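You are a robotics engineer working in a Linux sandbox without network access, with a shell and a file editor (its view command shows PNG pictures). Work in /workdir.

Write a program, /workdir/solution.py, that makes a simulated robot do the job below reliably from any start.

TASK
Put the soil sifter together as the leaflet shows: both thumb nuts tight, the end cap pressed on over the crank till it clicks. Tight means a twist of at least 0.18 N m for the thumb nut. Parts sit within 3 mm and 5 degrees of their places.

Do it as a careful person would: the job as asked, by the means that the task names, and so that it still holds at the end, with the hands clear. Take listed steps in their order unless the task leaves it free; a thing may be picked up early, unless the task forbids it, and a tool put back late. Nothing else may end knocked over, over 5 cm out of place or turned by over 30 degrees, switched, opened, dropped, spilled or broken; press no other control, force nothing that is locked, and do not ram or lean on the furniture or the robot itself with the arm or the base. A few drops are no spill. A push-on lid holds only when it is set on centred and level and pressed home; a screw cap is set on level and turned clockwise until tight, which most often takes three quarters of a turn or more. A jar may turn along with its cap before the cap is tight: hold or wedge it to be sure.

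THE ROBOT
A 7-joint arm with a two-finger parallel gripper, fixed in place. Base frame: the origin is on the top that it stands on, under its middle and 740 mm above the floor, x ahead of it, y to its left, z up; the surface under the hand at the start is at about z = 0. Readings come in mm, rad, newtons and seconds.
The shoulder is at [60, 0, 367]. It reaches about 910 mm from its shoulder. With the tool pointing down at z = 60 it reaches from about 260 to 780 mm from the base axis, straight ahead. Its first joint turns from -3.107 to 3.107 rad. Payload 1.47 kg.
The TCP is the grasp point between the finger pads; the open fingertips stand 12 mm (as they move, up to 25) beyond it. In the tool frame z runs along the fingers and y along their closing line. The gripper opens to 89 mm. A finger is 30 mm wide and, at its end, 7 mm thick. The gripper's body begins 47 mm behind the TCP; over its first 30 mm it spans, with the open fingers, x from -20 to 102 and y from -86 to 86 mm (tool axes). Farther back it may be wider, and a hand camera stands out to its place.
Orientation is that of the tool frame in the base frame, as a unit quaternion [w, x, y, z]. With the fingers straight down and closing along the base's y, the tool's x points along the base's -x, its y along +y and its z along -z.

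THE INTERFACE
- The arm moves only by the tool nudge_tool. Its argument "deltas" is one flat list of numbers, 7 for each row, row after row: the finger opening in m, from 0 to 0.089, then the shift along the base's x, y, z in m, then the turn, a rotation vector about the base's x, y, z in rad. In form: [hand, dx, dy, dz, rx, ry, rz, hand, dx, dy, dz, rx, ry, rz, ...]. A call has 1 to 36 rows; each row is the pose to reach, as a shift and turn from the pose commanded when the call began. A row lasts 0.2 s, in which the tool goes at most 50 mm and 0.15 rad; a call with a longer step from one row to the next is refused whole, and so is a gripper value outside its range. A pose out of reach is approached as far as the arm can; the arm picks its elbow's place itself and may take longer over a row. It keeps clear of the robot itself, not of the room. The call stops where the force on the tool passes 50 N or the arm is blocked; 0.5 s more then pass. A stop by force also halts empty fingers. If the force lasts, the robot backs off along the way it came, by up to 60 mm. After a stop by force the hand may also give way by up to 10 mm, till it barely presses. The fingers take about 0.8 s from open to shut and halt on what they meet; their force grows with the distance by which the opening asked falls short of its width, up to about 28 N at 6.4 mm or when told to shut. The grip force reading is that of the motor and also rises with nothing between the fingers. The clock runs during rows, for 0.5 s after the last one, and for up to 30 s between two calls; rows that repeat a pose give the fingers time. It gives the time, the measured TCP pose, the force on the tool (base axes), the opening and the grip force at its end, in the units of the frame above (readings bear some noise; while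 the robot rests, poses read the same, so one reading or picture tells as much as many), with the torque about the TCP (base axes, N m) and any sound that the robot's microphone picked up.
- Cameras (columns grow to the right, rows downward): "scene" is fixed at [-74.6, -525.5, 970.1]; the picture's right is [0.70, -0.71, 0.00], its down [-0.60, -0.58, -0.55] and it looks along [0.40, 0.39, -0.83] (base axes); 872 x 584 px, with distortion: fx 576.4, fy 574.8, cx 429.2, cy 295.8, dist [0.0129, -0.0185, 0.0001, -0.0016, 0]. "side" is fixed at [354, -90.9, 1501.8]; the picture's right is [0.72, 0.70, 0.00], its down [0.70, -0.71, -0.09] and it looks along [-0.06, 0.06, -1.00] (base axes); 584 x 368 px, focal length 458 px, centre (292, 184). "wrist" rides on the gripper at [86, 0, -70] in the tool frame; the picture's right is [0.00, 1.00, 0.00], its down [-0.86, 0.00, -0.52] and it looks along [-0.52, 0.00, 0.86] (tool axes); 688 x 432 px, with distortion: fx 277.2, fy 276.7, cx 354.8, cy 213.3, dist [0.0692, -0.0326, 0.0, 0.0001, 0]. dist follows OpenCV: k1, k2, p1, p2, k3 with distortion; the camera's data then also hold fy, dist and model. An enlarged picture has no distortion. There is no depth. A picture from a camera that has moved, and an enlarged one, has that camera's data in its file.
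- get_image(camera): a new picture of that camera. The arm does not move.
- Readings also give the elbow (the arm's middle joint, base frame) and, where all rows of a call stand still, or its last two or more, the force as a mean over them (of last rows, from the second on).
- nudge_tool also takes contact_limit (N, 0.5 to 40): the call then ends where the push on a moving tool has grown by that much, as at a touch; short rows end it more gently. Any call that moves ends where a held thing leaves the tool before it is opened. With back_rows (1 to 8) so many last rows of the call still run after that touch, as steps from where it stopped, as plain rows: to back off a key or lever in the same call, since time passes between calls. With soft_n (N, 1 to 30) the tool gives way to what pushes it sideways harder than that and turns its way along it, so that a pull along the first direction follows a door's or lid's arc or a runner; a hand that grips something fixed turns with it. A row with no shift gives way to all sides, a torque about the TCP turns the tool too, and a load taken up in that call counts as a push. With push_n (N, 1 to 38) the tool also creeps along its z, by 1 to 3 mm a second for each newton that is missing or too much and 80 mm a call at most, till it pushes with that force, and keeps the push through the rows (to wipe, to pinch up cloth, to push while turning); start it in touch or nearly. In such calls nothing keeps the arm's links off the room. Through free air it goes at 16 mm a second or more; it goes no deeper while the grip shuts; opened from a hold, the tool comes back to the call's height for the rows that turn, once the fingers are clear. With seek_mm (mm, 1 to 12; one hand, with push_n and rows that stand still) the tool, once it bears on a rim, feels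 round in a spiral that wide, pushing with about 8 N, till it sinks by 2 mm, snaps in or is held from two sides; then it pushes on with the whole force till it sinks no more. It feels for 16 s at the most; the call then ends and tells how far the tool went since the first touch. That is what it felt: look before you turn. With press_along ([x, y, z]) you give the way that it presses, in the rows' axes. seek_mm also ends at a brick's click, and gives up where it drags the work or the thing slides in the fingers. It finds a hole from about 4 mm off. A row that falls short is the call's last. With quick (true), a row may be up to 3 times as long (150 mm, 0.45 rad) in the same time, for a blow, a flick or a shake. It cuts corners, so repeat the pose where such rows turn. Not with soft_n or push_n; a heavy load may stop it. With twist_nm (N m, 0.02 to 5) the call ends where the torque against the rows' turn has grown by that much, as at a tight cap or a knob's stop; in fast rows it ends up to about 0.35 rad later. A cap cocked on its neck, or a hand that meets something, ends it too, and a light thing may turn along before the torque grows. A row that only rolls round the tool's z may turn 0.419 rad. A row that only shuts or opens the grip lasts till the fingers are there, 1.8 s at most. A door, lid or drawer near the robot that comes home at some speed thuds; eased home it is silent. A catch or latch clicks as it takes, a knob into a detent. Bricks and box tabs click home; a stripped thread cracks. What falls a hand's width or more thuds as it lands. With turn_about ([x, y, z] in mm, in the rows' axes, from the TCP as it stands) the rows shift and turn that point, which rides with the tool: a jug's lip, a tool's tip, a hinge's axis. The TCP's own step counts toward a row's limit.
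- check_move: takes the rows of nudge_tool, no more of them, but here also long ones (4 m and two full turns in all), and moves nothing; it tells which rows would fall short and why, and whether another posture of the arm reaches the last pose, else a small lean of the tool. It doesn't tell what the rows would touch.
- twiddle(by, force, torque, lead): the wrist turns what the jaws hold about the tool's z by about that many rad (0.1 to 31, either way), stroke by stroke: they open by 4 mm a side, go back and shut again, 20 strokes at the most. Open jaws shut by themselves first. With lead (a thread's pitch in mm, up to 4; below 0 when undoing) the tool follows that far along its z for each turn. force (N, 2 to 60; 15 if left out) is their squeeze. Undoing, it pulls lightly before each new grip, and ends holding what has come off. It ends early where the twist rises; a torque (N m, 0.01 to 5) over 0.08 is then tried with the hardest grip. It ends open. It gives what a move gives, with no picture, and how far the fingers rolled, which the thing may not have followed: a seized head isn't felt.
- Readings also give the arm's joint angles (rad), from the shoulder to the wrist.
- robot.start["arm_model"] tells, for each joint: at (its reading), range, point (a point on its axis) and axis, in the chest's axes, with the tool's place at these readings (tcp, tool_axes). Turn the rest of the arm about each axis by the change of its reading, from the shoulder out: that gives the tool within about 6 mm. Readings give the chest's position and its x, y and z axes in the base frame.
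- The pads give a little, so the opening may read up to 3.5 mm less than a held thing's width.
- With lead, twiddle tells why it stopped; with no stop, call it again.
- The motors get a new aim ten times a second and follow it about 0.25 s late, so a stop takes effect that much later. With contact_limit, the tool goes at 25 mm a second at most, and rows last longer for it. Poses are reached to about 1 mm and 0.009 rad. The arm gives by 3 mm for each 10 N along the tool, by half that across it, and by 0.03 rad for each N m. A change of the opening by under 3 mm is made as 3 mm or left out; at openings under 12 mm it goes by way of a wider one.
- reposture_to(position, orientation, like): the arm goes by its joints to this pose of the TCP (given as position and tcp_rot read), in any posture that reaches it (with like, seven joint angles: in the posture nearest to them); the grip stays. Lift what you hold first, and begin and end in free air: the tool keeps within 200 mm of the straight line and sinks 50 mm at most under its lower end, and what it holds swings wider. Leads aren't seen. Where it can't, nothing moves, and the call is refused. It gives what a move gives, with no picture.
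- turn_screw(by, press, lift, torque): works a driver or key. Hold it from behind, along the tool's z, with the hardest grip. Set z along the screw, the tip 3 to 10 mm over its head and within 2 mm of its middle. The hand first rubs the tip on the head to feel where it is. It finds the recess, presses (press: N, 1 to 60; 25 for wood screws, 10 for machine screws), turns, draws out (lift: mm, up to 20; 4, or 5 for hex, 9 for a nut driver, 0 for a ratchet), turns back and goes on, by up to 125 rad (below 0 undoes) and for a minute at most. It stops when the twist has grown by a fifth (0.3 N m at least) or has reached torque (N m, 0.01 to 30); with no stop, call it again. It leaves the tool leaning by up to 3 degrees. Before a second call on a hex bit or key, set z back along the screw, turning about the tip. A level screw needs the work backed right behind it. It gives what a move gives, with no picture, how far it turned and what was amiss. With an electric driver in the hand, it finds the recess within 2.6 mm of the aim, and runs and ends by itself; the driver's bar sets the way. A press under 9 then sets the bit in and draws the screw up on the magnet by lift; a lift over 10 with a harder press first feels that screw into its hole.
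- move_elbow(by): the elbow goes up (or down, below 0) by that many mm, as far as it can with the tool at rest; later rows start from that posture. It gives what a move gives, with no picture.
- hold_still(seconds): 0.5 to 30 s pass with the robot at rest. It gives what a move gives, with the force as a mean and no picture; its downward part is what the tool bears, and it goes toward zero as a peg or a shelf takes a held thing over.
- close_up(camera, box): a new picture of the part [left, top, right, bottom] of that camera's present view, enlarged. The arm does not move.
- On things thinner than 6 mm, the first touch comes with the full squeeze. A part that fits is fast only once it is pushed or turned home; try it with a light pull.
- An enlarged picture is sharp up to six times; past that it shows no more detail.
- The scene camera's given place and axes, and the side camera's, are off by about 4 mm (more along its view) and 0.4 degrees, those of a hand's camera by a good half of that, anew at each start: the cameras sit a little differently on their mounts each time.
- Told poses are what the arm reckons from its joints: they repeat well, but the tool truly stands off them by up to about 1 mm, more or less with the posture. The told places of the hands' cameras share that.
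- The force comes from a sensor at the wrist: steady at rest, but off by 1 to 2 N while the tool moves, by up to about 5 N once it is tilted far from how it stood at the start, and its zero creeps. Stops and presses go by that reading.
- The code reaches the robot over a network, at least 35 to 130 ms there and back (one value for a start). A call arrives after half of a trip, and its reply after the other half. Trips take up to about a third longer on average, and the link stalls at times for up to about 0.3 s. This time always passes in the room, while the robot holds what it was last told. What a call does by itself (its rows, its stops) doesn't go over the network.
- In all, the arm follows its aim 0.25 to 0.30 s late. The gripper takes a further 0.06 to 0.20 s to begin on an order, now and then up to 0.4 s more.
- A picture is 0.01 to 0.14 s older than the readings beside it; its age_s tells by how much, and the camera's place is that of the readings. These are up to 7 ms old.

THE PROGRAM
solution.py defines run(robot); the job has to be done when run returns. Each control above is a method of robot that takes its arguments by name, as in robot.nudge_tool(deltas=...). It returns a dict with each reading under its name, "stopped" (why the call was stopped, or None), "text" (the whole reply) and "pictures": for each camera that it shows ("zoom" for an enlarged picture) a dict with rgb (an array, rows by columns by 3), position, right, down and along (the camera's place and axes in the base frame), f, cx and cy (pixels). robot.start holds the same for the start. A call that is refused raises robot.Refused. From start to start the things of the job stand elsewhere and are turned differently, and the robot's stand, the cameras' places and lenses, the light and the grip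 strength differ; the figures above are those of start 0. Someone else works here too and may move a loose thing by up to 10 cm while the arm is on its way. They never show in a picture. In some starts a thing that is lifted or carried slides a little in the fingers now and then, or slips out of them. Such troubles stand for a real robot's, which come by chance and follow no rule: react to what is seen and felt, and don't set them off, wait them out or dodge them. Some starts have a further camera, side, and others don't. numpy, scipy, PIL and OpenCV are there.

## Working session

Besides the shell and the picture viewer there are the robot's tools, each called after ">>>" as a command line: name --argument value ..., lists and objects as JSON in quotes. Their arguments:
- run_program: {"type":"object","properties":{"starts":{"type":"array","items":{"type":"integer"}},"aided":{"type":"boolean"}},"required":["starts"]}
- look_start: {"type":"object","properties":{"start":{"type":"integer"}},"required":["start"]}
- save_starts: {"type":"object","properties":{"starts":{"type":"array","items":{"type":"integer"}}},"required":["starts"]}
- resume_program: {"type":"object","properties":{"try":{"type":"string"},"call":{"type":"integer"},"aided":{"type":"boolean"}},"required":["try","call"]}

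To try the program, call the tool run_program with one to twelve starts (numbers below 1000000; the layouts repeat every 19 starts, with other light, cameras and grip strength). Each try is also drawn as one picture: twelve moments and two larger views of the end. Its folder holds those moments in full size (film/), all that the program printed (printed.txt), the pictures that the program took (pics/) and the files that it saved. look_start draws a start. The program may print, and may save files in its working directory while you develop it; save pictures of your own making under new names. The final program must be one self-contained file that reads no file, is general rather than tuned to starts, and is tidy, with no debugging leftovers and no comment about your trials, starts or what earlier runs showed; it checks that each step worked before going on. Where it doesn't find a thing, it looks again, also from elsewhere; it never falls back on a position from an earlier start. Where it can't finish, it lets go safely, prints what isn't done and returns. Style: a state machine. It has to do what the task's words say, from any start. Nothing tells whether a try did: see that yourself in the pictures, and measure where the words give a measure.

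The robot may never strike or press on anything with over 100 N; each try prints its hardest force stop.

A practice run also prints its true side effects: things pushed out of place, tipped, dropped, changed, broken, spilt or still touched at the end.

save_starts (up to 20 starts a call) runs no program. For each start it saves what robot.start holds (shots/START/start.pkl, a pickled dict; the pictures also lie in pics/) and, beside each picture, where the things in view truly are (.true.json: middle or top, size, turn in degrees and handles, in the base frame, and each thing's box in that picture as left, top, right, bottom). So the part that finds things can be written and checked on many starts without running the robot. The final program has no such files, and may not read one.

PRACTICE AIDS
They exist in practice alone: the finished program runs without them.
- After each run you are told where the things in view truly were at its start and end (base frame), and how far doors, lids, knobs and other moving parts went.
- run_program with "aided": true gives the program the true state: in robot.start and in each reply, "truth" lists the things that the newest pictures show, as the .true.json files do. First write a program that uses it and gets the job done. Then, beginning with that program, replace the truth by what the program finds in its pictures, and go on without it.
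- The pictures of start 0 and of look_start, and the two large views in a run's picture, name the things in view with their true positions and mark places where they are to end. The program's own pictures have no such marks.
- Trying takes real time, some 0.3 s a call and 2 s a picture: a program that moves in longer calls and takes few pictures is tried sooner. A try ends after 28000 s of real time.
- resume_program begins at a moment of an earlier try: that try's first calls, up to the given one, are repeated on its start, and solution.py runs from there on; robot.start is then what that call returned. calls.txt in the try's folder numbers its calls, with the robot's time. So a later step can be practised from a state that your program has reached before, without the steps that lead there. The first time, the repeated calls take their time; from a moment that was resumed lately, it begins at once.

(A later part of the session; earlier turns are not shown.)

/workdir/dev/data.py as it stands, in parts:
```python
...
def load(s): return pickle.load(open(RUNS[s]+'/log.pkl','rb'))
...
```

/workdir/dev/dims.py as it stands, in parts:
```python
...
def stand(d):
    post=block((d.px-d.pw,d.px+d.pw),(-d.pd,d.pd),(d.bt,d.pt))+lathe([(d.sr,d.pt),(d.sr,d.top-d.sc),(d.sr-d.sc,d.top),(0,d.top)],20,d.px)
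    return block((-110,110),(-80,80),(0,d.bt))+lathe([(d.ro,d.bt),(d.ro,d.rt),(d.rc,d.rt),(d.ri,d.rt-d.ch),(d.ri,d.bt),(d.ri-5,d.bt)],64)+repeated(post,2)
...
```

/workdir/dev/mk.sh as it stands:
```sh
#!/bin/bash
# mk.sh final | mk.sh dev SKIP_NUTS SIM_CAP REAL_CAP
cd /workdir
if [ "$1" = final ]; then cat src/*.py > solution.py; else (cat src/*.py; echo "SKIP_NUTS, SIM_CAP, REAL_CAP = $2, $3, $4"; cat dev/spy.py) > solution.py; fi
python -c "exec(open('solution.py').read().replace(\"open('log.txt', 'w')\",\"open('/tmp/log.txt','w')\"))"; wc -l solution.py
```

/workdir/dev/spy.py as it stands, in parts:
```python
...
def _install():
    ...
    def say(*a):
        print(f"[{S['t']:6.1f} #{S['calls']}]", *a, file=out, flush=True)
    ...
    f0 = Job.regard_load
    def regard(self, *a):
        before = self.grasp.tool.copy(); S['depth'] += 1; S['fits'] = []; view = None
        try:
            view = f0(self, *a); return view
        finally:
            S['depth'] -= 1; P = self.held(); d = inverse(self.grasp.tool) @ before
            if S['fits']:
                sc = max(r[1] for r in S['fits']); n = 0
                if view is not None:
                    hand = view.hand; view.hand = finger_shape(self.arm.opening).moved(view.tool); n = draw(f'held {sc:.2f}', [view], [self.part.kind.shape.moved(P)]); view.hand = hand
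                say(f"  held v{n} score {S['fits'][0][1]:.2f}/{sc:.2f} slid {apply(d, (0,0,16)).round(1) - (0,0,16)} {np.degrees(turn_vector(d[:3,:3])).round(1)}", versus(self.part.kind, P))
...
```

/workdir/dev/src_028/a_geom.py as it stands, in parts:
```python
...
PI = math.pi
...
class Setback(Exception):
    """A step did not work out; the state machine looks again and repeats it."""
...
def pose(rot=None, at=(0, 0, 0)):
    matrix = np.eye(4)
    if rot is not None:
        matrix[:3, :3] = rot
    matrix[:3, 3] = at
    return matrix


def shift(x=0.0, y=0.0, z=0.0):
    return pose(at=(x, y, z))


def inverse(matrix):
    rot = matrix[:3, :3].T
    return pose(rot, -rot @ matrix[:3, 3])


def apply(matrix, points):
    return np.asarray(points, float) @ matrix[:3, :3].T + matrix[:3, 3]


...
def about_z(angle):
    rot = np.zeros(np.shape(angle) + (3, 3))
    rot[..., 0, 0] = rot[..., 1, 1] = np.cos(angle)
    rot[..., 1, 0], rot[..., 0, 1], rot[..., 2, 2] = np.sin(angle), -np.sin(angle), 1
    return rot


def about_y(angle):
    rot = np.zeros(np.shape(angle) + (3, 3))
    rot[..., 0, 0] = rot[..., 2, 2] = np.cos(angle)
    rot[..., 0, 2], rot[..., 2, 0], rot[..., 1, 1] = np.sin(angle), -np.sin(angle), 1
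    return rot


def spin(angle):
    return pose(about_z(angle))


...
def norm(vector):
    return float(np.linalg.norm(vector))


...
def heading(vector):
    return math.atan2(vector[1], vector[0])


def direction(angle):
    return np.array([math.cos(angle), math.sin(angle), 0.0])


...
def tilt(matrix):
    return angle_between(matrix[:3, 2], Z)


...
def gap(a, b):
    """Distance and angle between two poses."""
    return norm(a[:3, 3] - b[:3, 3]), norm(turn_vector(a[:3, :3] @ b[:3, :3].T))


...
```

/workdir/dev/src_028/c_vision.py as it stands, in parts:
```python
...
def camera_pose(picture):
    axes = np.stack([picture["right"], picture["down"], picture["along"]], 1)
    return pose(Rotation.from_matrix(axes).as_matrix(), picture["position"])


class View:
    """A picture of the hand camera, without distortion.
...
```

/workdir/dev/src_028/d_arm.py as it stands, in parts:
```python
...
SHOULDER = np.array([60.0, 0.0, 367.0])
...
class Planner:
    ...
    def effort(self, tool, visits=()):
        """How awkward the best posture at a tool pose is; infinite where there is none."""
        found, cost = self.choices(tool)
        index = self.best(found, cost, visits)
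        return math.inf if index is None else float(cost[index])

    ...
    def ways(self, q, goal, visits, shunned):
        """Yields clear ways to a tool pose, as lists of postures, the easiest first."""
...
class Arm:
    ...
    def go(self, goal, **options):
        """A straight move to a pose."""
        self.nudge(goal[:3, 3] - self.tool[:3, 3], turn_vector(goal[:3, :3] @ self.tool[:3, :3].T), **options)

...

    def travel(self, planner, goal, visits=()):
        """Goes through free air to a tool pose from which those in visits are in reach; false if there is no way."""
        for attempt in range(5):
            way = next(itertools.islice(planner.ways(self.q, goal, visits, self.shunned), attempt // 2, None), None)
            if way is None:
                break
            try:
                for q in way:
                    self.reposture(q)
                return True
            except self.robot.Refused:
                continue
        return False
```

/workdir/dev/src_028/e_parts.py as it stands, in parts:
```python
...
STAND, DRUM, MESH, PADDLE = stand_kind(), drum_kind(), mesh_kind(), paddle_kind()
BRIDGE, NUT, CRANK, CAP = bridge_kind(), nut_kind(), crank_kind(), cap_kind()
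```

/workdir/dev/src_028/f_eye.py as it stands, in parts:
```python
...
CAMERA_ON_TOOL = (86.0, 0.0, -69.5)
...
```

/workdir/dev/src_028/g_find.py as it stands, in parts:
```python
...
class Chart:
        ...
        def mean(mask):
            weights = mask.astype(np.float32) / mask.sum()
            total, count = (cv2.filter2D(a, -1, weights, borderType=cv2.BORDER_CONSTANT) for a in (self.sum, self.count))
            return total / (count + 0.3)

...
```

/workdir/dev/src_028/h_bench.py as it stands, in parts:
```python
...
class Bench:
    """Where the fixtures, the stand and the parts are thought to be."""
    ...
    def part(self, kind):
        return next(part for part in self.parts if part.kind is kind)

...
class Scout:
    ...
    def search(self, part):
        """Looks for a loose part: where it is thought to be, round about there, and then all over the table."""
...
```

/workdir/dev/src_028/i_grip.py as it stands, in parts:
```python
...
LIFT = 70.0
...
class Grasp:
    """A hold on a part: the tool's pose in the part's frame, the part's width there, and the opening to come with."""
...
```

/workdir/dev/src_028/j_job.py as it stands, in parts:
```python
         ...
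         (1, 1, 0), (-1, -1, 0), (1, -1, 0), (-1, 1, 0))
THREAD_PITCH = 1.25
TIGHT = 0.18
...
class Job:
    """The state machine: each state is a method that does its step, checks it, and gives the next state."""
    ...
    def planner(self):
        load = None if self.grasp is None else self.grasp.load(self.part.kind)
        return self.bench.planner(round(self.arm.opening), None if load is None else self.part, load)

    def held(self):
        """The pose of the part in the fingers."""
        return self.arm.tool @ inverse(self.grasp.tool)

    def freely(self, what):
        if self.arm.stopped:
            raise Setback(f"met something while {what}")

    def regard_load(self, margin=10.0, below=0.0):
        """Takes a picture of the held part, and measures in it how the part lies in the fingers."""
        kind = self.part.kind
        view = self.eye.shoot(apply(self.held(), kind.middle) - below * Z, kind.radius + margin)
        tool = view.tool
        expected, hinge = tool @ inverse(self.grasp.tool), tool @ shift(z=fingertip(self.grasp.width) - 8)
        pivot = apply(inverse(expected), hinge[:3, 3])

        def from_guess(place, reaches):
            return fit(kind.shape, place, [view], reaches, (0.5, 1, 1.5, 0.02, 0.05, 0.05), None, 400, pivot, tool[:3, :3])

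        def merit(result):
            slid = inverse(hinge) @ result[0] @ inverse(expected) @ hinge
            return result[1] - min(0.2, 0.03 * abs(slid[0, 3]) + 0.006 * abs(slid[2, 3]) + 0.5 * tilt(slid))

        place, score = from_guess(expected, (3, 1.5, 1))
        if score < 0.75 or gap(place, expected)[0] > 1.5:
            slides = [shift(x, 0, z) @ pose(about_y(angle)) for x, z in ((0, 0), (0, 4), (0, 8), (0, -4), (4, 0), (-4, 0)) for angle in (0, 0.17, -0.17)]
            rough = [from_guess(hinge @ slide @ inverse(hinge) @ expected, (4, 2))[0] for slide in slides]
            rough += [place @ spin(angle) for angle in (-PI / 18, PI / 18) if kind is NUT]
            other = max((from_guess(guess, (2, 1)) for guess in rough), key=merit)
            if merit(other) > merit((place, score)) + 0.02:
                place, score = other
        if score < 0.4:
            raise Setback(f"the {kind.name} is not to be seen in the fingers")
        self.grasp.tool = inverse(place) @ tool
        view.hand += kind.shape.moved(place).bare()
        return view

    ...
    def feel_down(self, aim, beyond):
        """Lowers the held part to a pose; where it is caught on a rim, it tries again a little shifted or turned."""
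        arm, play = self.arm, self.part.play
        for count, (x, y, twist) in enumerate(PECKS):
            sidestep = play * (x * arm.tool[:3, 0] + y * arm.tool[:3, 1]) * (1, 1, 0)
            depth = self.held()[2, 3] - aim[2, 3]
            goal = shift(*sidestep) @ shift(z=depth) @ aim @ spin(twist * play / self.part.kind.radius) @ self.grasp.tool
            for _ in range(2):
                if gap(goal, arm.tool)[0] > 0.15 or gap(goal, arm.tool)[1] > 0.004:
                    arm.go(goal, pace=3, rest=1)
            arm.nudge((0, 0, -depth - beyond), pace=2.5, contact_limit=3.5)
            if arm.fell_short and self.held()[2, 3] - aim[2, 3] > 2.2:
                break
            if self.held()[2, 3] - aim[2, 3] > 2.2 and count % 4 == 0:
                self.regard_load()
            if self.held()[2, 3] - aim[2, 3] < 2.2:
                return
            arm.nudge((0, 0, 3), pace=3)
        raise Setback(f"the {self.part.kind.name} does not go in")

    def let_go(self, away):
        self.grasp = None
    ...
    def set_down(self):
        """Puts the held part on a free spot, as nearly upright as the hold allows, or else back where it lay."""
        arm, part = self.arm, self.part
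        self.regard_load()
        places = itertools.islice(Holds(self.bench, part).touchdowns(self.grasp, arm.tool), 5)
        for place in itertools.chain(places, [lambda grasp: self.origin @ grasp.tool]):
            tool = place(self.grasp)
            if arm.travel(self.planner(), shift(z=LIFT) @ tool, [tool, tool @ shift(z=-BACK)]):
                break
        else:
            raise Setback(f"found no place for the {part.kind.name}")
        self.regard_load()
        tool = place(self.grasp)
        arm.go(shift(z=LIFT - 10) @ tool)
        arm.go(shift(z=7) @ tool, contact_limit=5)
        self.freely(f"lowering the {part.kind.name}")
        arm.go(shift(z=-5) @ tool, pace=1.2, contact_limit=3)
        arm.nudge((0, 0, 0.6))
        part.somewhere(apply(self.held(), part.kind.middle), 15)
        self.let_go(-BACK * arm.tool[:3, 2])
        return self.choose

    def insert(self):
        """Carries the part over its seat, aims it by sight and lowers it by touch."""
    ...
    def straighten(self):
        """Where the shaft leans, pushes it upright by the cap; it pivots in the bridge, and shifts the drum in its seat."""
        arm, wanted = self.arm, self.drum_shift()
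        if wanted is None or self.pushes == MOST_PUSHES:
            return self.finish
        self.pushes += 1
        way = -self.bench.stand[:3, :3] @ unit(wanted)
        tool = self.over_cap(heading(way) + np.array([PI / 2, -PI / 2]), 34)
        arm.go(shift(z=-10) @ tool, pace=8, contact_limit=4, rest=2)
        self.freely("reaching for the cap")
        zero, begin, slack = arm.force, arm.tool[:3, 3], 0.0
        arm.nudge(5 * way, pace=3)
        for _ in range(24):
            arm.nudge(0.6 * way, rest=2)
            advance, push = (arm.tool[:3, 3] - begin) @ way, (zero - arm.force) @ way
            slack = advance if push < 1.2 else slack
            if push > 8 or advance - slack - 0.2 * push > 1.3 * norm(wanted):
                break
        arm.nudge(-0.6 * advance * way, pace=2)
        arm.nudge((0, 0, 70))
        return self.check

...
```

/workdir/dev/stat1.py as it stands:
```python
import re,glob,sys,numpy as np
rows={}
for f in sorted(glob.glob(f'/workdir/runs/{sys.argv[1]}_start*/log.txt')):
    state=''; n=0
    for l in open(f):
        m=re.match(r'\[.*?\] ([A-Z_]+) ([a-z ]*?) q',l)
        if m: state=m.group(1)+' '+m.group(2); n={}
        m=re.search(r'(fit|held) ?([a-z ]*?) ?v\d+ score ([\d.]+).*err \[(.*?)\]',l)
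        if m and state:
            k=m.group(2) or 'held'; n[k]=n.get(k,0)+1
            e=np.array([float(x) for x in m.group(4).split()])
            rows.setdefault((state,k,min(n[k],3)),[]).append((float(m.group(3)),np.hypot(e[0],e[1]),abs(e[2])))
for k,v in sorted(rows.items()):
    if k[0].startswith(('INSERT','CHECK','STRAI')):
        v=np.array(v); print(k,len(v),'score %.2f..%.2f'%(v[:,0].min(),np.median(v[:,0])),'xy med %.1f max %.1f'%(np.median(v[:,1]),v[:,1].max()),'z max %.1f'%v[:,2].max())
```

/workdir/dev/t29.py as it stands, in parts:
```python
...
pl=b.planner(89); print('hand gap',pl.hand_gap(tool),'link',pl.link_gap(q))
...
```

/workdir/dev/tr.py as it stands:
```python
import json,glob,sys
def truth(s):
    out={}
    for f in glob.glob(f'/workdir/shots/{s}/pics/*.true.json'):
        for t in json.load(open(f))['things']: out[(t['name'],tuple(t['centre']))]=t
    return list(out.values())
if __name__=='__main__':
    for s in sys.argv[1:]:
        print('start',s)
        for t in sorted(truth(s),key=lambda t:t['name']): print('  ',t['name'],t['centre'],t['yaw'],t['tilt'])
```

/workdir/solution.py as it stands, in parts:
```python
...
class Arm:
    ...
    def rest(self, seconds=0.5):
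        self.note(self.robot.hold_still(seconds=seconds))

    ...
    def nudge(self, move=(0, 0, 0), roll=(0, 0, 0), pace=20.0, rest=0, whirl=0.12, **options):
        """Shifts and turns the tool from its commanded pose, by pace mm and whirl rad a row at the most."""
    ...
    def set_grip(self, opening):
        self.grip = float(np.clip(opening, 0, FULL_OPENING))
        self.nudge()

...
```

```bash
cd /workdir && python - <<'E'
import re
def sub(path, old, new):
    s=open(path).read(); assert s.count(old)==1,(path,old,s.count(old)); open(path,'w').write(s.replace(old,new))
sub('src/d_arm.py','''    def travel(self, planner, goal, visits=()):
        """Goes through free air to a tool pose from which those in visits are in reach; false if there is no way."""
        for attempt in range(5):''','''    def take_way(self, planner, goal, visits=()):
        for attempt in range(5):''')
s=open('src/d_arm.py').read()
s+='''
    def travel(self, planner, goal, visits=()):
        """Goes through free air to a tool pose from which those in visits are in reach; false if there is no way.

        Where no way leads there from here, the arm draws the hand in and up first.
        """
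        if self.take_way(planner, goal, visits):
            return True
        hub = pose(self.tool[:3, :3], SHOULDER * (1, 1, 0) + 340 * direction(heading(self.tool[:3, 3] - SHOULDER)) + 300 * Z)
        worth_it = gap(hub, self.tool)[0] > 30 and planner.effort(goal, visits) < math.inf
        return worth_it and self.take_way(planner, hub) and self.take_way(planner, goal, visits)
'''
open('src/d_arm.py','w').write(s)

sub('src/j_job.py','''    def regard_load(self, margin=10.0, below=0.0):
        """Takes a picture of the held part, and measures in it how the part lies in the fingers."""''','''    def regard_load(self, margin=10.0, below=0.0, needed=True):
        """Takes a picture of the held part, and measures in it how the part lies in the fingers."""''')
sub('src/j_job.py','''        if score < 0.75 or gap(place, expected)[0] > 1.5:
            slides = [shift(x, 0, z) @ pose(about_y(angle)) for x, z in ((0, 0), (0, 4), (0, 8), (0, -4), (4, 0), (-4, 0)) for angle in (0, 0.17, -0.17)]
            rough = [from_guess(hinge @ slide @ inverse(hinge) @ expected, (4, 2))[0] for slide in slides]
            rough += [place @ spin(angle) for angle in (-PI / 18, PI / 18) if kind is NUT]
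            other = max((from_guess(guess, (2, 1)) for guess in rough), key=merit)
            if merit(other) > merit((place, score)) + 0.02:
                place, score = other
        if score < 0.4:
            raise Setback(f"the {kind.name} is not to be seen in the fingers")
        self.grasp.tool = inverse(place) @ tool
''','''        for slides, enough in ((SHORT_SLIDES, 0.75 if gap(place, expected)[0] < 1.5 else 1), (LONG_SLIDES, 0.55)):
            if score < enough:
                starts = [hinge @ shift(x, 0, z) @ pose(about_y(angle)) @ inverse(hinge) @ expected for x, z, angle in slides]
                rough = sorted((from_guess(start, (4, 2)) for start in starts), key=merit)[-18:]
                rough = [guess for guess, _ in rough] + [place @ spin(angle) for angle in (-PI / 18, PI / 18) if kind is NUT]
                other = max((from_guess(guess, (2, 1)) for guess in rough), key=merit)
                if merit(other) > merit((place, score)) + 0.02:
                    place, score = other
        if score > 0.4:
            self.grasp.tool = inverse(place) @ tool
        elif needed:
            raise Setback(f"the {kind.name} is not to be seen in the fingers")
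''')
sub('src/j_job.py','''THREAD_PITCH = 1.25''','''SHORT_SLIDES = [(x, z, angle) for x, z in ((0, 0), (0, 4), (0, 8), (0, -4), (4, 0), (-4, 0)) for angle in (0, 0.17, -0.17)]
LONG_SLIDES = list(itertools.product(range(-12, 13, 4), range(-4, 17, 4), (0, 0.25, -0.25)))
THREAD_PITCH = 1.25''')
sub('src/j_job.py','''        arm, part = self.arm, self.part
        self.regard_load()
        places =''','''        arm, part = self.arm, self.part
        self.regard_load(needed=False)
        places =''')
sub('src/j_job.py','''        self.regard_load()
        tool = place(self.grasp)
        arm.go(shift(z=LIFT - 10) @ tool)
        arm.go(shift(z=7) @ tool, contact_limit=5)
        self.freely(f"lowering the {part.kind.name}")
        arm.go(shift(z=-5) @ tool, pace=1.2, contact_limit=3)
''','''        self.regard_load(needed=False)
        tool = place(self.grasp)
        arm.go(shift(z=LIFT - 10) @ tool)
        arm.go(shift(z=25) @ tool, contact_limit=5)
        self.freely(f"lowering the {part.kind.name}")
        arm.go(shift(z=7) @ tool, pace=3, contact_limit=3.5)
        if not arm.stopped:
            arm.go(shift(z=-5) @ tool, pace=1.2, contact_limit=3)
''')
sub('src/j_job.py','''            if push > 8 or advance - slack - 0.2 * push > 1.3 * norm(wanted):''','''            if push > 5.5 or advance - slack - 0.45 * push > 1.25 * norm(wanted):''')
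E
cat >> dev/t29.py <<'E'
hub = pose(tool[:3, :3], SHOULDER * (1, 1, 0) + 340 * direction(heading(tool[:3, 3] - SHOULDER)) + 300 * Z)
w=next(pl.ways(q,hub,[],np.zeros((0,7))),None); print(w)
print(next(pl.ways(w[-1],goal,[],np.zeros((0,7))),None))
E
python dev/t29.py | tail -3
cat > dev/t30.py <<'E'
import sys; sys.path.insert(0,'dev')
from t19 import *
import json
np.set_printoptions(precision=2,suppress=True,linewidth=200)
d='runs/028_start95/pics/'
pic={k:np.array(v) for k,v in json.load(open(d+'229_zoom.json')).items()}; pic['rgb']=cv2.imread(d+'229_zoom.png')[:,:,::-1]
p0={k:np.array(v) for k,v in json.load(open(d+'000_wrist.json')).items() if k in('position','right','down','along')}
on=pose(np.diag([-1.,1,-1]).T@camera_pose(p0)[:3,:3],CAMERA_ON_TOOL)
tool=camera_pose(pic)@inverse(on)
class E:
    def shoot(s,*a): return View(pic,tool,on,24.9)
class A: pass
j=Job.__new__(Job); j.eye=E(); j.arm=A(); j.arm.tool=tool; j.bench=Bench(); j.part=j.bench.part(PADDLE)
P=pose(about_z(math.radians(-157.7)),(322.1,233.9,122-43))
j.grasp=Grasp(inverse(P)@tool,25,51,False)
t0=time.time(); j.regard_load(); print(time.time()-t0, apply(j.held(),(0,0,43)), math.degrees(tilt(j.held())), 'true 323 235 113')
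print((inverse(tool)@j.held())[:3,3]-(inverse(tool)@P)[:3,3])
E
head -12 dev/data.py; python dev/t30.py
```

```text
250 1.6 True [80, 80, 80, 80, 80, 80, 80, 80, 80, 80, 78, 58, 50, 55] [43, 47, 51, 55, 52, 41, 0, 0, 0, 0, 26, 58, 68, 68] inf
[array([ 0.4 ,  1.03,  1.19,  1.63, -1.01,  1.22,  0.38]), array([ 0.74,  0.57,  0.59,  1.79, -0.39,  0.91,  0.08]), array([ 1.25, -0.41,  0.  ,  2.52,  0.  ,  1.03, -0.18])]
[array([ 0.96,  0.11, -1.18,  2.32,  0.15,  0.79, -0.49]), array([-0.78,  0.28, -0.2 ,  2.16,  0.08,  0.71, -0.54])]
from lib import *
NAMES={'sifter stand':STAND,'sifter drum':DRUM,'blue mesh':MESH,'red paddle':PADDLE,'green bridge':BRIDGE,'crank':CRANK,'thumb nut':NUT,'yellow end cap':CAP}
RUNS={int(d.split('start')[1]):d for d in sorted(glob.glob('/workdir/runs/01[2-4]_start*')) if os.path.exists(d+'/log.pkl')}
def load(s): return pickle.load(open(RUNS[s]+'/log.pkl','rb'))
from tr import truth as shot_truth
def truths(s):
    log,tr=load(s); names={t['name'] for t in tr}
    return tr+[t for t in shot_truth(s%19) if t['name'] not in names]
_st=pickle.load(open('/workdir/shots/0/start.pkl','rb'))
OT=pose((inverse(reading_pose(_st))@camera_pose(_st['pictures']['wrist']))[:3,:3],(86,0,-69.5))
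def mkview(p,mount=None,opening=89): return View(p,camera_pose(p)@inverse(OT),OT if mount is None else mount,opening)
0.24752354621887207 [321.75 233.11 116.07] 1.5522310802780888 true 323 235 113
[ 4.31 -0.25  4.12]
```

```bash
cd /workdir && cat >> dev/t30.py <<'E'
for dz,dx in ((3,0),(6,0),(9,0),(6,4),(6,-4)):
    P=pose(about_z(math.radians(-157.7)),(322.1,233.9,122-43+dz)); P=shift(*(dx*tool[:3,0]))@P
    j.grasp=Grasp(inverse(P)@tool,25,51,False)
    t0=time.time()
    try: j.regard_load()
    except Setback as e: print(e)
    print(dz,dx,round(time.time()-t0,1), apply(j.held(),(0,0,43)), math.degrees(tilt(j.held())))
E
python dev/t30.py
```

```text
0.2598609924316406 [321.75 233.11 116.07] 1.5522310802780888 true 323 235 113
[ 4.31 -0.25  4.12]
3 0 0.2 [320.14 235.88 116.1 ] 7.068574450909213
6 0 1.2 [321.76 233.08 116.02] 1.5435391226094914
9 0 1.1 [321.95 232.75 116.02] 1.5860742431666888
6 4 0.2 [319.54 236.99 115.25] 3.253283700335334
6 -4 1.1 [321.78 233.03 116.02] 1.543494580731657
```

```bash
cd /workdir && python - <<'E'
def sub(path, old, new):
    s=open(path).read(); assert s.count(old)==1,(path,old,s.count(old)); open(path,'w').write(s.replace(old,new))
s=open('src/j_job.py').read()
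a=s.index("        for slides, enough in ((SHORT_SLIDES"); b=s.index("        if score > 0.4:\n            self.grasp.tool")
s=s[:a]+'''        if score < 0.75 or gap(place, expected)[0] > 1.5:
            starts = [hinge @ shift(x, 0, z) @ pose(about_y(angle)) @ inverse(hinge) @ expected for x, z, angle in SLIDES]
            rough = [guess for guess, _ in sorted((from_guess(start, (4, 2)) for start in starts), key=merit)[-24:]]
            rough += [place @ spin(angle) for angle in (-PI / 18, PI / 18) if kind is NUT]
            other = max((from_guess(guess, (2, 1)) for guess in rough), key=merit)
            if merit(other) > merit((place, score)) + 0.02:
                place, score = other
'''+s[b:]
a=s.index("SHORT_SLIDES ="); b=s.index("THREAD_PITCH =")
s=s[:a]+"SLIDES = list(itertools.product(range(-12, 13, 4), range(-4, 17, 4), (0, 0.19, -0.19)))\n"+s[b:]
open('src/j_job.py','w').write(s)
E
python dev/t30.py; grep -h "held v" runs/028_*/log.txt | python3 -c "
import sys,re,numpy as np
S=[float(re.search(r'score ([\d.]+)',l).group(1)) for l in sys.stdin]; print(len(S), np.mean(np.array(S)<0.75))"; python dev/stat1.py 028
```

```text
1.0791027545928955 [321.48 233.61 116.09] 1.8253167726393094 true 323 235 113
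[ 4.34 -0.25  4.06]
3 0 1.1 [321.96 232.71 116.03] 1.6222407896743445
6 0 1.0 [321.74 233.11 116.06] 1.5490237140816732
9 0 1.0 [321.95 232.75 116.02] 1.5860742431666888
6 4 1.0 [321.74 233.11 116.06] 1.5481921611119493
6 -4 1.0 [321.75 233.09 116.06] 1.5426651673182186
240 0.3875
('CHECK bridge', 'bridge', 1) 11 score 0.75..0.84 xy med 0.9 max 1.6 z max 1.6
('CHECK bridge', 'stand', 1) 11 score 0.65..0.75 xy med 1.2 max 1.5 z max 1.8
('CHECK crank', 'crank', 1) 11 score 0.62..0.67 xy med 0.9 max 3.0 z max 1.7
('CHECK crank', 'stand', 1) 11 score 0.68..0.83 xy med 1.1 max 2.5 z max 1.2
('CHECK drum', 'drum', 1) 12 score 0.65..0.72 xy med 1.0 max 1.5 z max 1.7
('CHECK drum', 'stand', 1) 12 score 0.70..0.77 xy med 1.0 max 1.8 z max 1.7
('CHECK end cap', 'end cap', 1) 35 score 0.81..0.92 xy med 1.0 max 1.6 z max 3.3
('CHECK end cap', 'stand', 1) 35 score 0.70..0.77 xy med 1.4 max 2.6 z max 1.4
('CHECK mesh', 'mesh', 1) 12 score 0.70..0.81 xy med 0.9 max 1.8 z max 1.0
('CHECK mesh', 'stand', 1) 12 score 0.67..0.73 xy med 1.0 max 2.1 z max 1.3
('CHECK paddle', 'paddle', 1) 11 score 0.63..0.68 xy med 0.9 max 1.9 z max 1.7
('CHECK paddle', 'stand', 1) 11 score 0.68..0.77 xy med 1.1 max 1.7 z max 1.7
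('CHECK thumb nut', 'stand', 1) 22 score 0.53..0.71 xy med 1.4 max 2.7 z max 1.2
('CHECK thumb nut', 'thumb nut', 1) 22 score 0.76..0.83 xy med 0.6 max 1.8 z max 1.2
('INSERT bridge', 'held', 1) 11 score 0.69..0.78 xy med 1.1 max 1.5 z max 0.7
('INSERT bridge', 'held', 2) 11 score 0.67..0.80 xy med 1.0 max 1.6 z max 1.2
('INSERT bridge', 'held', 3) 5 score 0.57..0.65 xy med 0.6 max 1.0 z max 0.7
('INSERT bridge', 'paddle', 1) 11 score 0.00..0.00 xy med 1.0 max 1.5 z max 1.4
('INSERT bridge', 'paddle', 2) 11 score 0.00..0.00 xy med 1.0 max 1.6 z max 1.6
('INSERT bridge', 'stand', 1) 11 score 0.74..0.76 xy med 1.2 max 2.2 z max 1.5
('INSERT bridge', 'stand', 2) 11 score 0.73..0.77 xy med 1.2 max 2.0 z max 1.7
('INSERT crank', 'held', 1) 11 score 0.64..0.66 xy med 1.2 max 1.6 z max 2.0
('INSERT crank', 'held', 2) 11 score 0.63..0.68 xy med 1.1 max 1.8 z max 2.3
('INSERT crank', 'paddle', 1) 11 score 0.62..0.65 xy med 1.0 max 2.2 z max 1.5
('INSERT crank', 'paddle', 2) 11 score 0.58..0.66 xy med 1.2 max 2.1 z max 1.2
('INSERT crank', 'stand', 1) 11 score 0.66..0.82 xy med 1.2 max 2.3 z max 1.6
('INSERT crank', 'stand', 2) 11 score 0.69..0.79 xy med 1.2 max 1.8 z max 1.4
('INSERT drum', 'held', 1) 13 score 0.34..0.75 xy med 0.9 max 1.8 z max 1.1
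('INSERT drum', 'held', 2) 13 score 0.69..0.75 xy med 1.1 max 1.9 z max 0.8
('INSERT drum', 'stand', 1) 13 score 0.57..0.73 xy med 1.1 max 2.1 z max 1.5
('INSERT drum', 'stand', 2) 13 score 0.61..0.73 xy med 1.0 max 1.8 z max 1.7
('INSERT end cap', 'held', 1) 11 score 0.86..0.89 xy med 1.1 max 1.3 z max 2.2
('INSERT end cap', 'held', 2) 11 score 0.76..0.79 xy med 0.8 max 1.7 z max 1.3
('INSERT end cap', 'paddle', 1) 11 score 0.54..0.64 xy med 0.9 max 1.9 z max 1.1
('INSERT end cap', 'paddle', 2) 11 score 0.45..0.64 xy med 0.7 max 1.2 z max 0.9
('INSERT end cap', 'stand', 1) 11 score 0.71..0.77 xy med 1.0 max 2.1 z max 1.0
('INSERT end cap', 'stand', 2) 11 score 0.62..0.74 xy med 1.2 max 2.2 z max 1.0
('INSERT mesh', 'drum', 1) 12 score 0.55..0.61 xy med 0.9 max 1.6 z max 0.9
('INSERT mesh', 'drum', 2) 12 score 0.52..0.59 xy med 0.9 max 1.6 z max 1.2
('INSERT mesh', 'held', 1) 12 score 0.76..0.82 xy med 0.7 max 1.7 z max 1.2
('INSERT mesh', 'held', 2) 12 score 0.76..0.83 xy med 0.7 max 1.4 z max 0.6
('INSERT mesh', 'held', 3) 1 score 0.93..0.93 xy med 0.5 max 0.5 z max 0.3
('INSERT mesh', 'stand', 1) 12 score 0.60..0.65 xy med 0.9 max 2.0 z max 0.9
('INSERT mesh', 'stand', 2) 12 score 0.58..0.64 xy med 1.0 max 1.9 z max 1.6
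('INSERT paddle', 'drum', 1) 11 score 0.67..0.74 xy med 1.0 max 1.6 z max 1.3
('INSERT paddle', 'drum', 2) 11 score 0.63..0.73 xy med 0.9 max 1.5 z max 2.1
('INSERT paddle', 'held', 1) 11 score 0.46..0.68 xy med 1.0 max 1.9 z max 1.1
('INSERT paddle', 'held', 2) 11 score 0.57..0.66 xy med 1.0 max 1.8 z max 1.0
('INSERT paddle', 'stand', 1) 11 score 0.68..0.77 xy med 1.2 max 1.7 z max 0.9
('INSERT paddle', 'stand', 2) 11 score 0.70..0.74 xy med 1.3 max 1.8 z max 1.4
('INSERT thumb nut', 'held', 1) 22 score 0.37..0.82 xy med 1.0 max 1.9 z max 2.0
('INSERT thumb nut', 'held', 2) 22 score 0.74..0.82 xy med 0.8 max 1.3 z max 1.4
('INSERT thumb nut', 'stand', 1) 22 score 0.55..0.73 xy med 1.1 max 3.2 z max 1.1
('INSERT thumb nut', 'stand', 2) 22 score 0.59..0.71 xy med 1.0 max 2.8 z max 1.3
('STRAIGHTEN end cap', 'drum', 1) 24 score 0.64..0.74 xy med 1.2 max 1.9 z max 1.9
```

```bash
cd /workdir && for f in runs/0{15,16,17,18,19,20,21,25,28}_*/log.txt; do [ -f $f ] && grep -H -B3 "left the tool" $f | cut -c1-200 | sed 's/runs.//; s/.log.txt//' ; done 2>/dev/null | head -60
```

```text
019_start11-[ 236.6 #126]   grasp direct True w 12 open 38.0 lean 0 cam [-0.05 -1.   -0.  ] at [272.  62.  50.] slide [0. 0. 0.] 0.8s
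019_start11-[ 247.0 #131]   fit drum v25 score 0.80 moved [0.1 0.1 0.2] at [271.5  62.1  35.1] yaw 102.3 tilt 0.4 | err [0.5 0.1 0.1] true yaw -138.0 tilt 0
019_start11-[ 257.1 #137] INSERT drum q [-0.8  0.3  1.2  2.7  2.6 -0.5 -0.6] real 397
019_start11:[ 260.6 #138]       reposture_to [343.9, -22.5, 190.1] the held thing left the tool; the commanded pose is now the measured one thud
021_start61-[ 771.8 #477]   grasp direct True w 22 open 48.0 lean 8 cam [-0.96  0.23  0.14] at [ 345. -527.   37.] slide [0. 0. 0.] 0.0s
021_start61-[ 781.1 #484]   fit crank v75 score 0.68 moved [-0.2 -0.1 -0. ] at [ 371.4 -533.7   30.2] yaw -13.5 tilt 8.5 | err [-0.6 -0.7  0.2] true yaw -14.0 tilt 8
021_start61-[ 790.8 #490] INSERT crank q [-0.7  0.8 -0.4  1.5  0.2  0.9  2.2] real 1484
021_start61:[ 796.0 #493]       reposture_to [394.4, -314.1, 194.7] the held thing left the tool; the commanded pose is now the measured one thud
021_start64-[ 312.4 #188]   grasp direct True w 9 open 35.0 lean 0 cam [ 0.96 -0.28  0.  ] at [ 406. -413.   93.] slide [0. 0. 0.] 0.2s
021_start64-[ 317.1 #192]   fit paddle v39 score 0.69 moved [-0.5  0.5  0. ] at [ 406.5 -412.2   50.9] yaw 163.6 tilt 0.2 | err [ 0.5 -0.2 -1.1] true yaw -16.0 tilt 0
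021_start64-[ 326.7 #198] INSERT paddle q [-0.9  0.4 -0.   2.   0.   0.7 -0.6] real 482
021_start64:[ 328.8 #199]       reposture_to [411.3, -284.9, 239.8] the held thing left the tool; the commanded pose is now the measured one thud
021_start67-[ 462.9 #290]   fit thumb nut v62 score 0.91 moved [-0.2  0.2  0. ] at [ 489.1 -496.3   10.5] yaw 143.1 tilt 37.4 | err [ 1.1  0.7 -1.5] true yaw -20.0 tilt 38
021_start67-[ 473.0 #296] SET_DOWN thumb nut q [-0.9  1.   0.1  1.1 -0.2  1.1 -0.7] real 636
021_start67-[ 474.1 #298]   held v63 score 0.88/0.88 slid [ 0.  -0.1 -0.5] [ 0.  -0.7 -0. ] at [ 489.1 -496.    80.9] yaw 142.9 tilt 37.7 | err [ 0.1  1.  -1.1] true yaw -20.0 tilt 38
021_start67:[ 485.3 #304]       reposture_to [397.3, 128.5, 197.0] the held thing left the tool; the commanded pose is now the measured one thud
--
021_start67-[1062.5 #654]   fit crank v98 score 0.78 moved [-0.2 -0.2 -0.2] at [363.4 169.7  18.7] yaw 29.8 tilt 89.4 | err [-0.6 -0.3 -1.3] true yaw 30.0 tilt 90
021_start67-[1072.8 #660] SET_DOWN crank q [0.3 0.2 0.1 2.5 0.6 0.6 0.9] real 1745
021_start67-[1073.9 #662]   held v99 score 0.77/0.77 slid [-0.1 -0.7  0. ] [-0.2 -0.5 -0.2] at [363.6 170.4  88.5] yaw 30.0 tilt 89.7 | err [-0.4 -0.6 -0.5] true yaw 30.0 tilt 90
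021_start67:[1079.4 #664]       reposture_to [385.6, 196.1, 121.4] the held thing left the tool; the commanded pose is now the measured one 
021_start71-[ 570.0 #347] SETBACK the arm was stopped on its way: the force on the tool passed its limit at 126 N (the readings are from after the stop); the commanded pose is now the mea
021_start71-[ 570.0 #347] RECOVER thumb nut q [ 0.9  0.1 -0.   2.5  0.   0.5 -0.7] real 1088
021_start71-[ 570.0 #347] INSERT thumb nut q [ 0.9  0.1 -0.   2.5  0.   0.5 -0.7] real 1088
021_start71:[ 573.1 #348]       reposture_to [355.5, 225.3, 221.8] the held thing left the tool; the commanded pose is now the measured one 
025_start71-[ 601.1 #344]   grasp direct True w 29 open 55.0 lean 0 cam [-1.    0.07  0.  ] at [ 287. -342.   34.] slide [0. 0. 0.] 1.1s
025_start71-[ 609.6 #348]   fit thumb nut v72 score 0.87 moved [-0.1 -0.1 -0.1] at [ 286.9 -342.    15.3] yaw -109.2 tilt 0.3 | err [-1.1  2.  -1.7] true yaw -124.0 tilt 0
025_start71-[ 619.5 #354] INSERT thumb nut q [-0.9  0.3 -0.1  2.5  0.1  0.4  2.2] real 1190
025_start71:[ 624.5 #355]       reposture_to [309.3, -277.1, 97.5] the held thing left the tool; the commanded pose is now the measured one 
--
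025_start71-[1306.7 #684]   fit crank v129 score 0.63 moved [ 0.7 -0.   0. ] at [294.4 -89.1  30.4] yaw -15.3 tilt 8.6 | err [-0.6  0.9  0.4] true yaw -15.0 tilt 8
025_start71-[1317.3 #690] SET_DOWN crank q [-1.1 -0.1  0.8  2.8  0.1  0.5 -0.1] real 2239
025_start71-[1318.4 #692]   held v130 score 0.75/0.75 slid [-0.1  0.1  0.6] [-0.  -0.3  0.8] at [294.5 -88.9  99.9] yaw -16.1 tilt 8.9 | err [-0.5  1.1 -0.1] true yaw -16.0 tilt 8
025_start71:[1323.3 #693]       reposture_to [341.9, -87.0, 221.6] the held thing left the tool; the commanded pose is now the measured one 
025_start81-[ 487.0 #326]   grasp direct True w 24 open 50.0 lean 0 cam [ 0.88  0.47 -0.  ] at [359. 237.  41.] slide [0. 0. 0.] 0.8s
025_start81-[ 493.0 #330]   fit mesh v58 score 0.96 moved [ 0.   0.4 -0.1] at [358.6 237.7  19.8] yaw -1.4 tilt 0.1 | err [-0.4  0.7  0.8] true yaw -114.0 tilt 0
025_start81-[ 502.9 #336] INSERT mesh q [ 0.7  0.2  0.   2.6 -0.   0.4  0.2] real 755
025_start81:[ 505.9 #337]       reposture_to [385.6, 50.4, 184.2] the held thing left the tool; the commanded pose is now the measured one thud
028_start81-[ 477.9 #256]   grasp direct True w 9 open 35.0 lean 0 cam [ 0.78 -0.62 -0.  ] at [331. 176.  94.] slide [0. 0. 0.] 0.2s
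028_start81-[ 485.8 #260]   fit paddle v52 score 0.71 moved [ 0.2 -0.5  0.1] at [331.5 175.9  52.2] yaw 51.4 tilt 0.2 | err [-0.5 -0.1  0.2] true yaw 51.0 tilt 0
028_start81-[ 496.3 #266] INSERT paddle q [ 0.9 -0.2 -0.3  2.8 -0.1  0.5  1.3] real 788
028_start81:[ 501.0 #267]       reposture_to [384.4, 98.1, 210.7] the held thing left the tool; the commanded pose is now the measured one 
```

```bash
cd /workdir && cat > dev/mkdrop.py <<'E'
import sys; sys.path.insert(0,'dev')
from tr import truth
SC={9:[('NUT',(-15,42))],17:[('CAP',(10,40))],2:[('CRANK',(5,35))],4:[('MESH',(0,40))],6:[('PADDLE',(0,22))],7:[('BRIDGE',(0,38))],
    8:[('DRUM',(0,45))],12:[('NUT',(25,-38))],16:[('CAP',(-30,-35))],18:[('PADDLE',(15,45))],10:[('CRANK',(0,-25))],13:[('MESH',(10,14))]}
out={}
for n,v in SC.items():
    c=[t for t in truth(n) if 'stand' in t['name']][0]['centre']; out[(c[0],c[1])]=v
open('solution.py','a').write(f'''
DROPS={out!r}
def _drops():
    f=Job.regard_load; todo=[]; init=[False]
    def g(self,*a,**k):
        if not init[0]:
            init[0]=True; key=min(DROPS,key=lambda c: norm(np.array(c)-self.bench.stand[:2,3])); todo.extend(DROPS[key]); say('DROPS',todo)
        if todo and not a and not k and self.part.kind is globals()[todo[0][0]]:
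            off=todo.pop(0)[1]; want=apply(self.bench.stand,(*off,0)); self.arm.nudge((want-self.held()[:3,3])*(1,1,0))
            self.arm.set_grip(self.arm.opening+16); self.arm.nudge((0,0,25)); self.arm.set_grip(0); self.arm.rest(1.5); self.eye.shoot(); say('DROPPED',self.part.kind.name)
            raise Setback('the part slipped from the fingers (test)')
        return f(self,*a,**k)
    Job.regard_load=g
_drops()
''')
E
sed -i 's/def regard(self, \*a):/def regard(self, *a, **k):/; s/view = f0(self, \*a); return view/view = f0(self, *a, **k); return view/' dev/spy.py
dev/mk.sh dev True 1900 3000 && python dev/mkdrop.py && tail -16 solution.py | head -3 | cut -c1-300
```

```text
2286 solution.py
    G['run'] = run1
_install()
```

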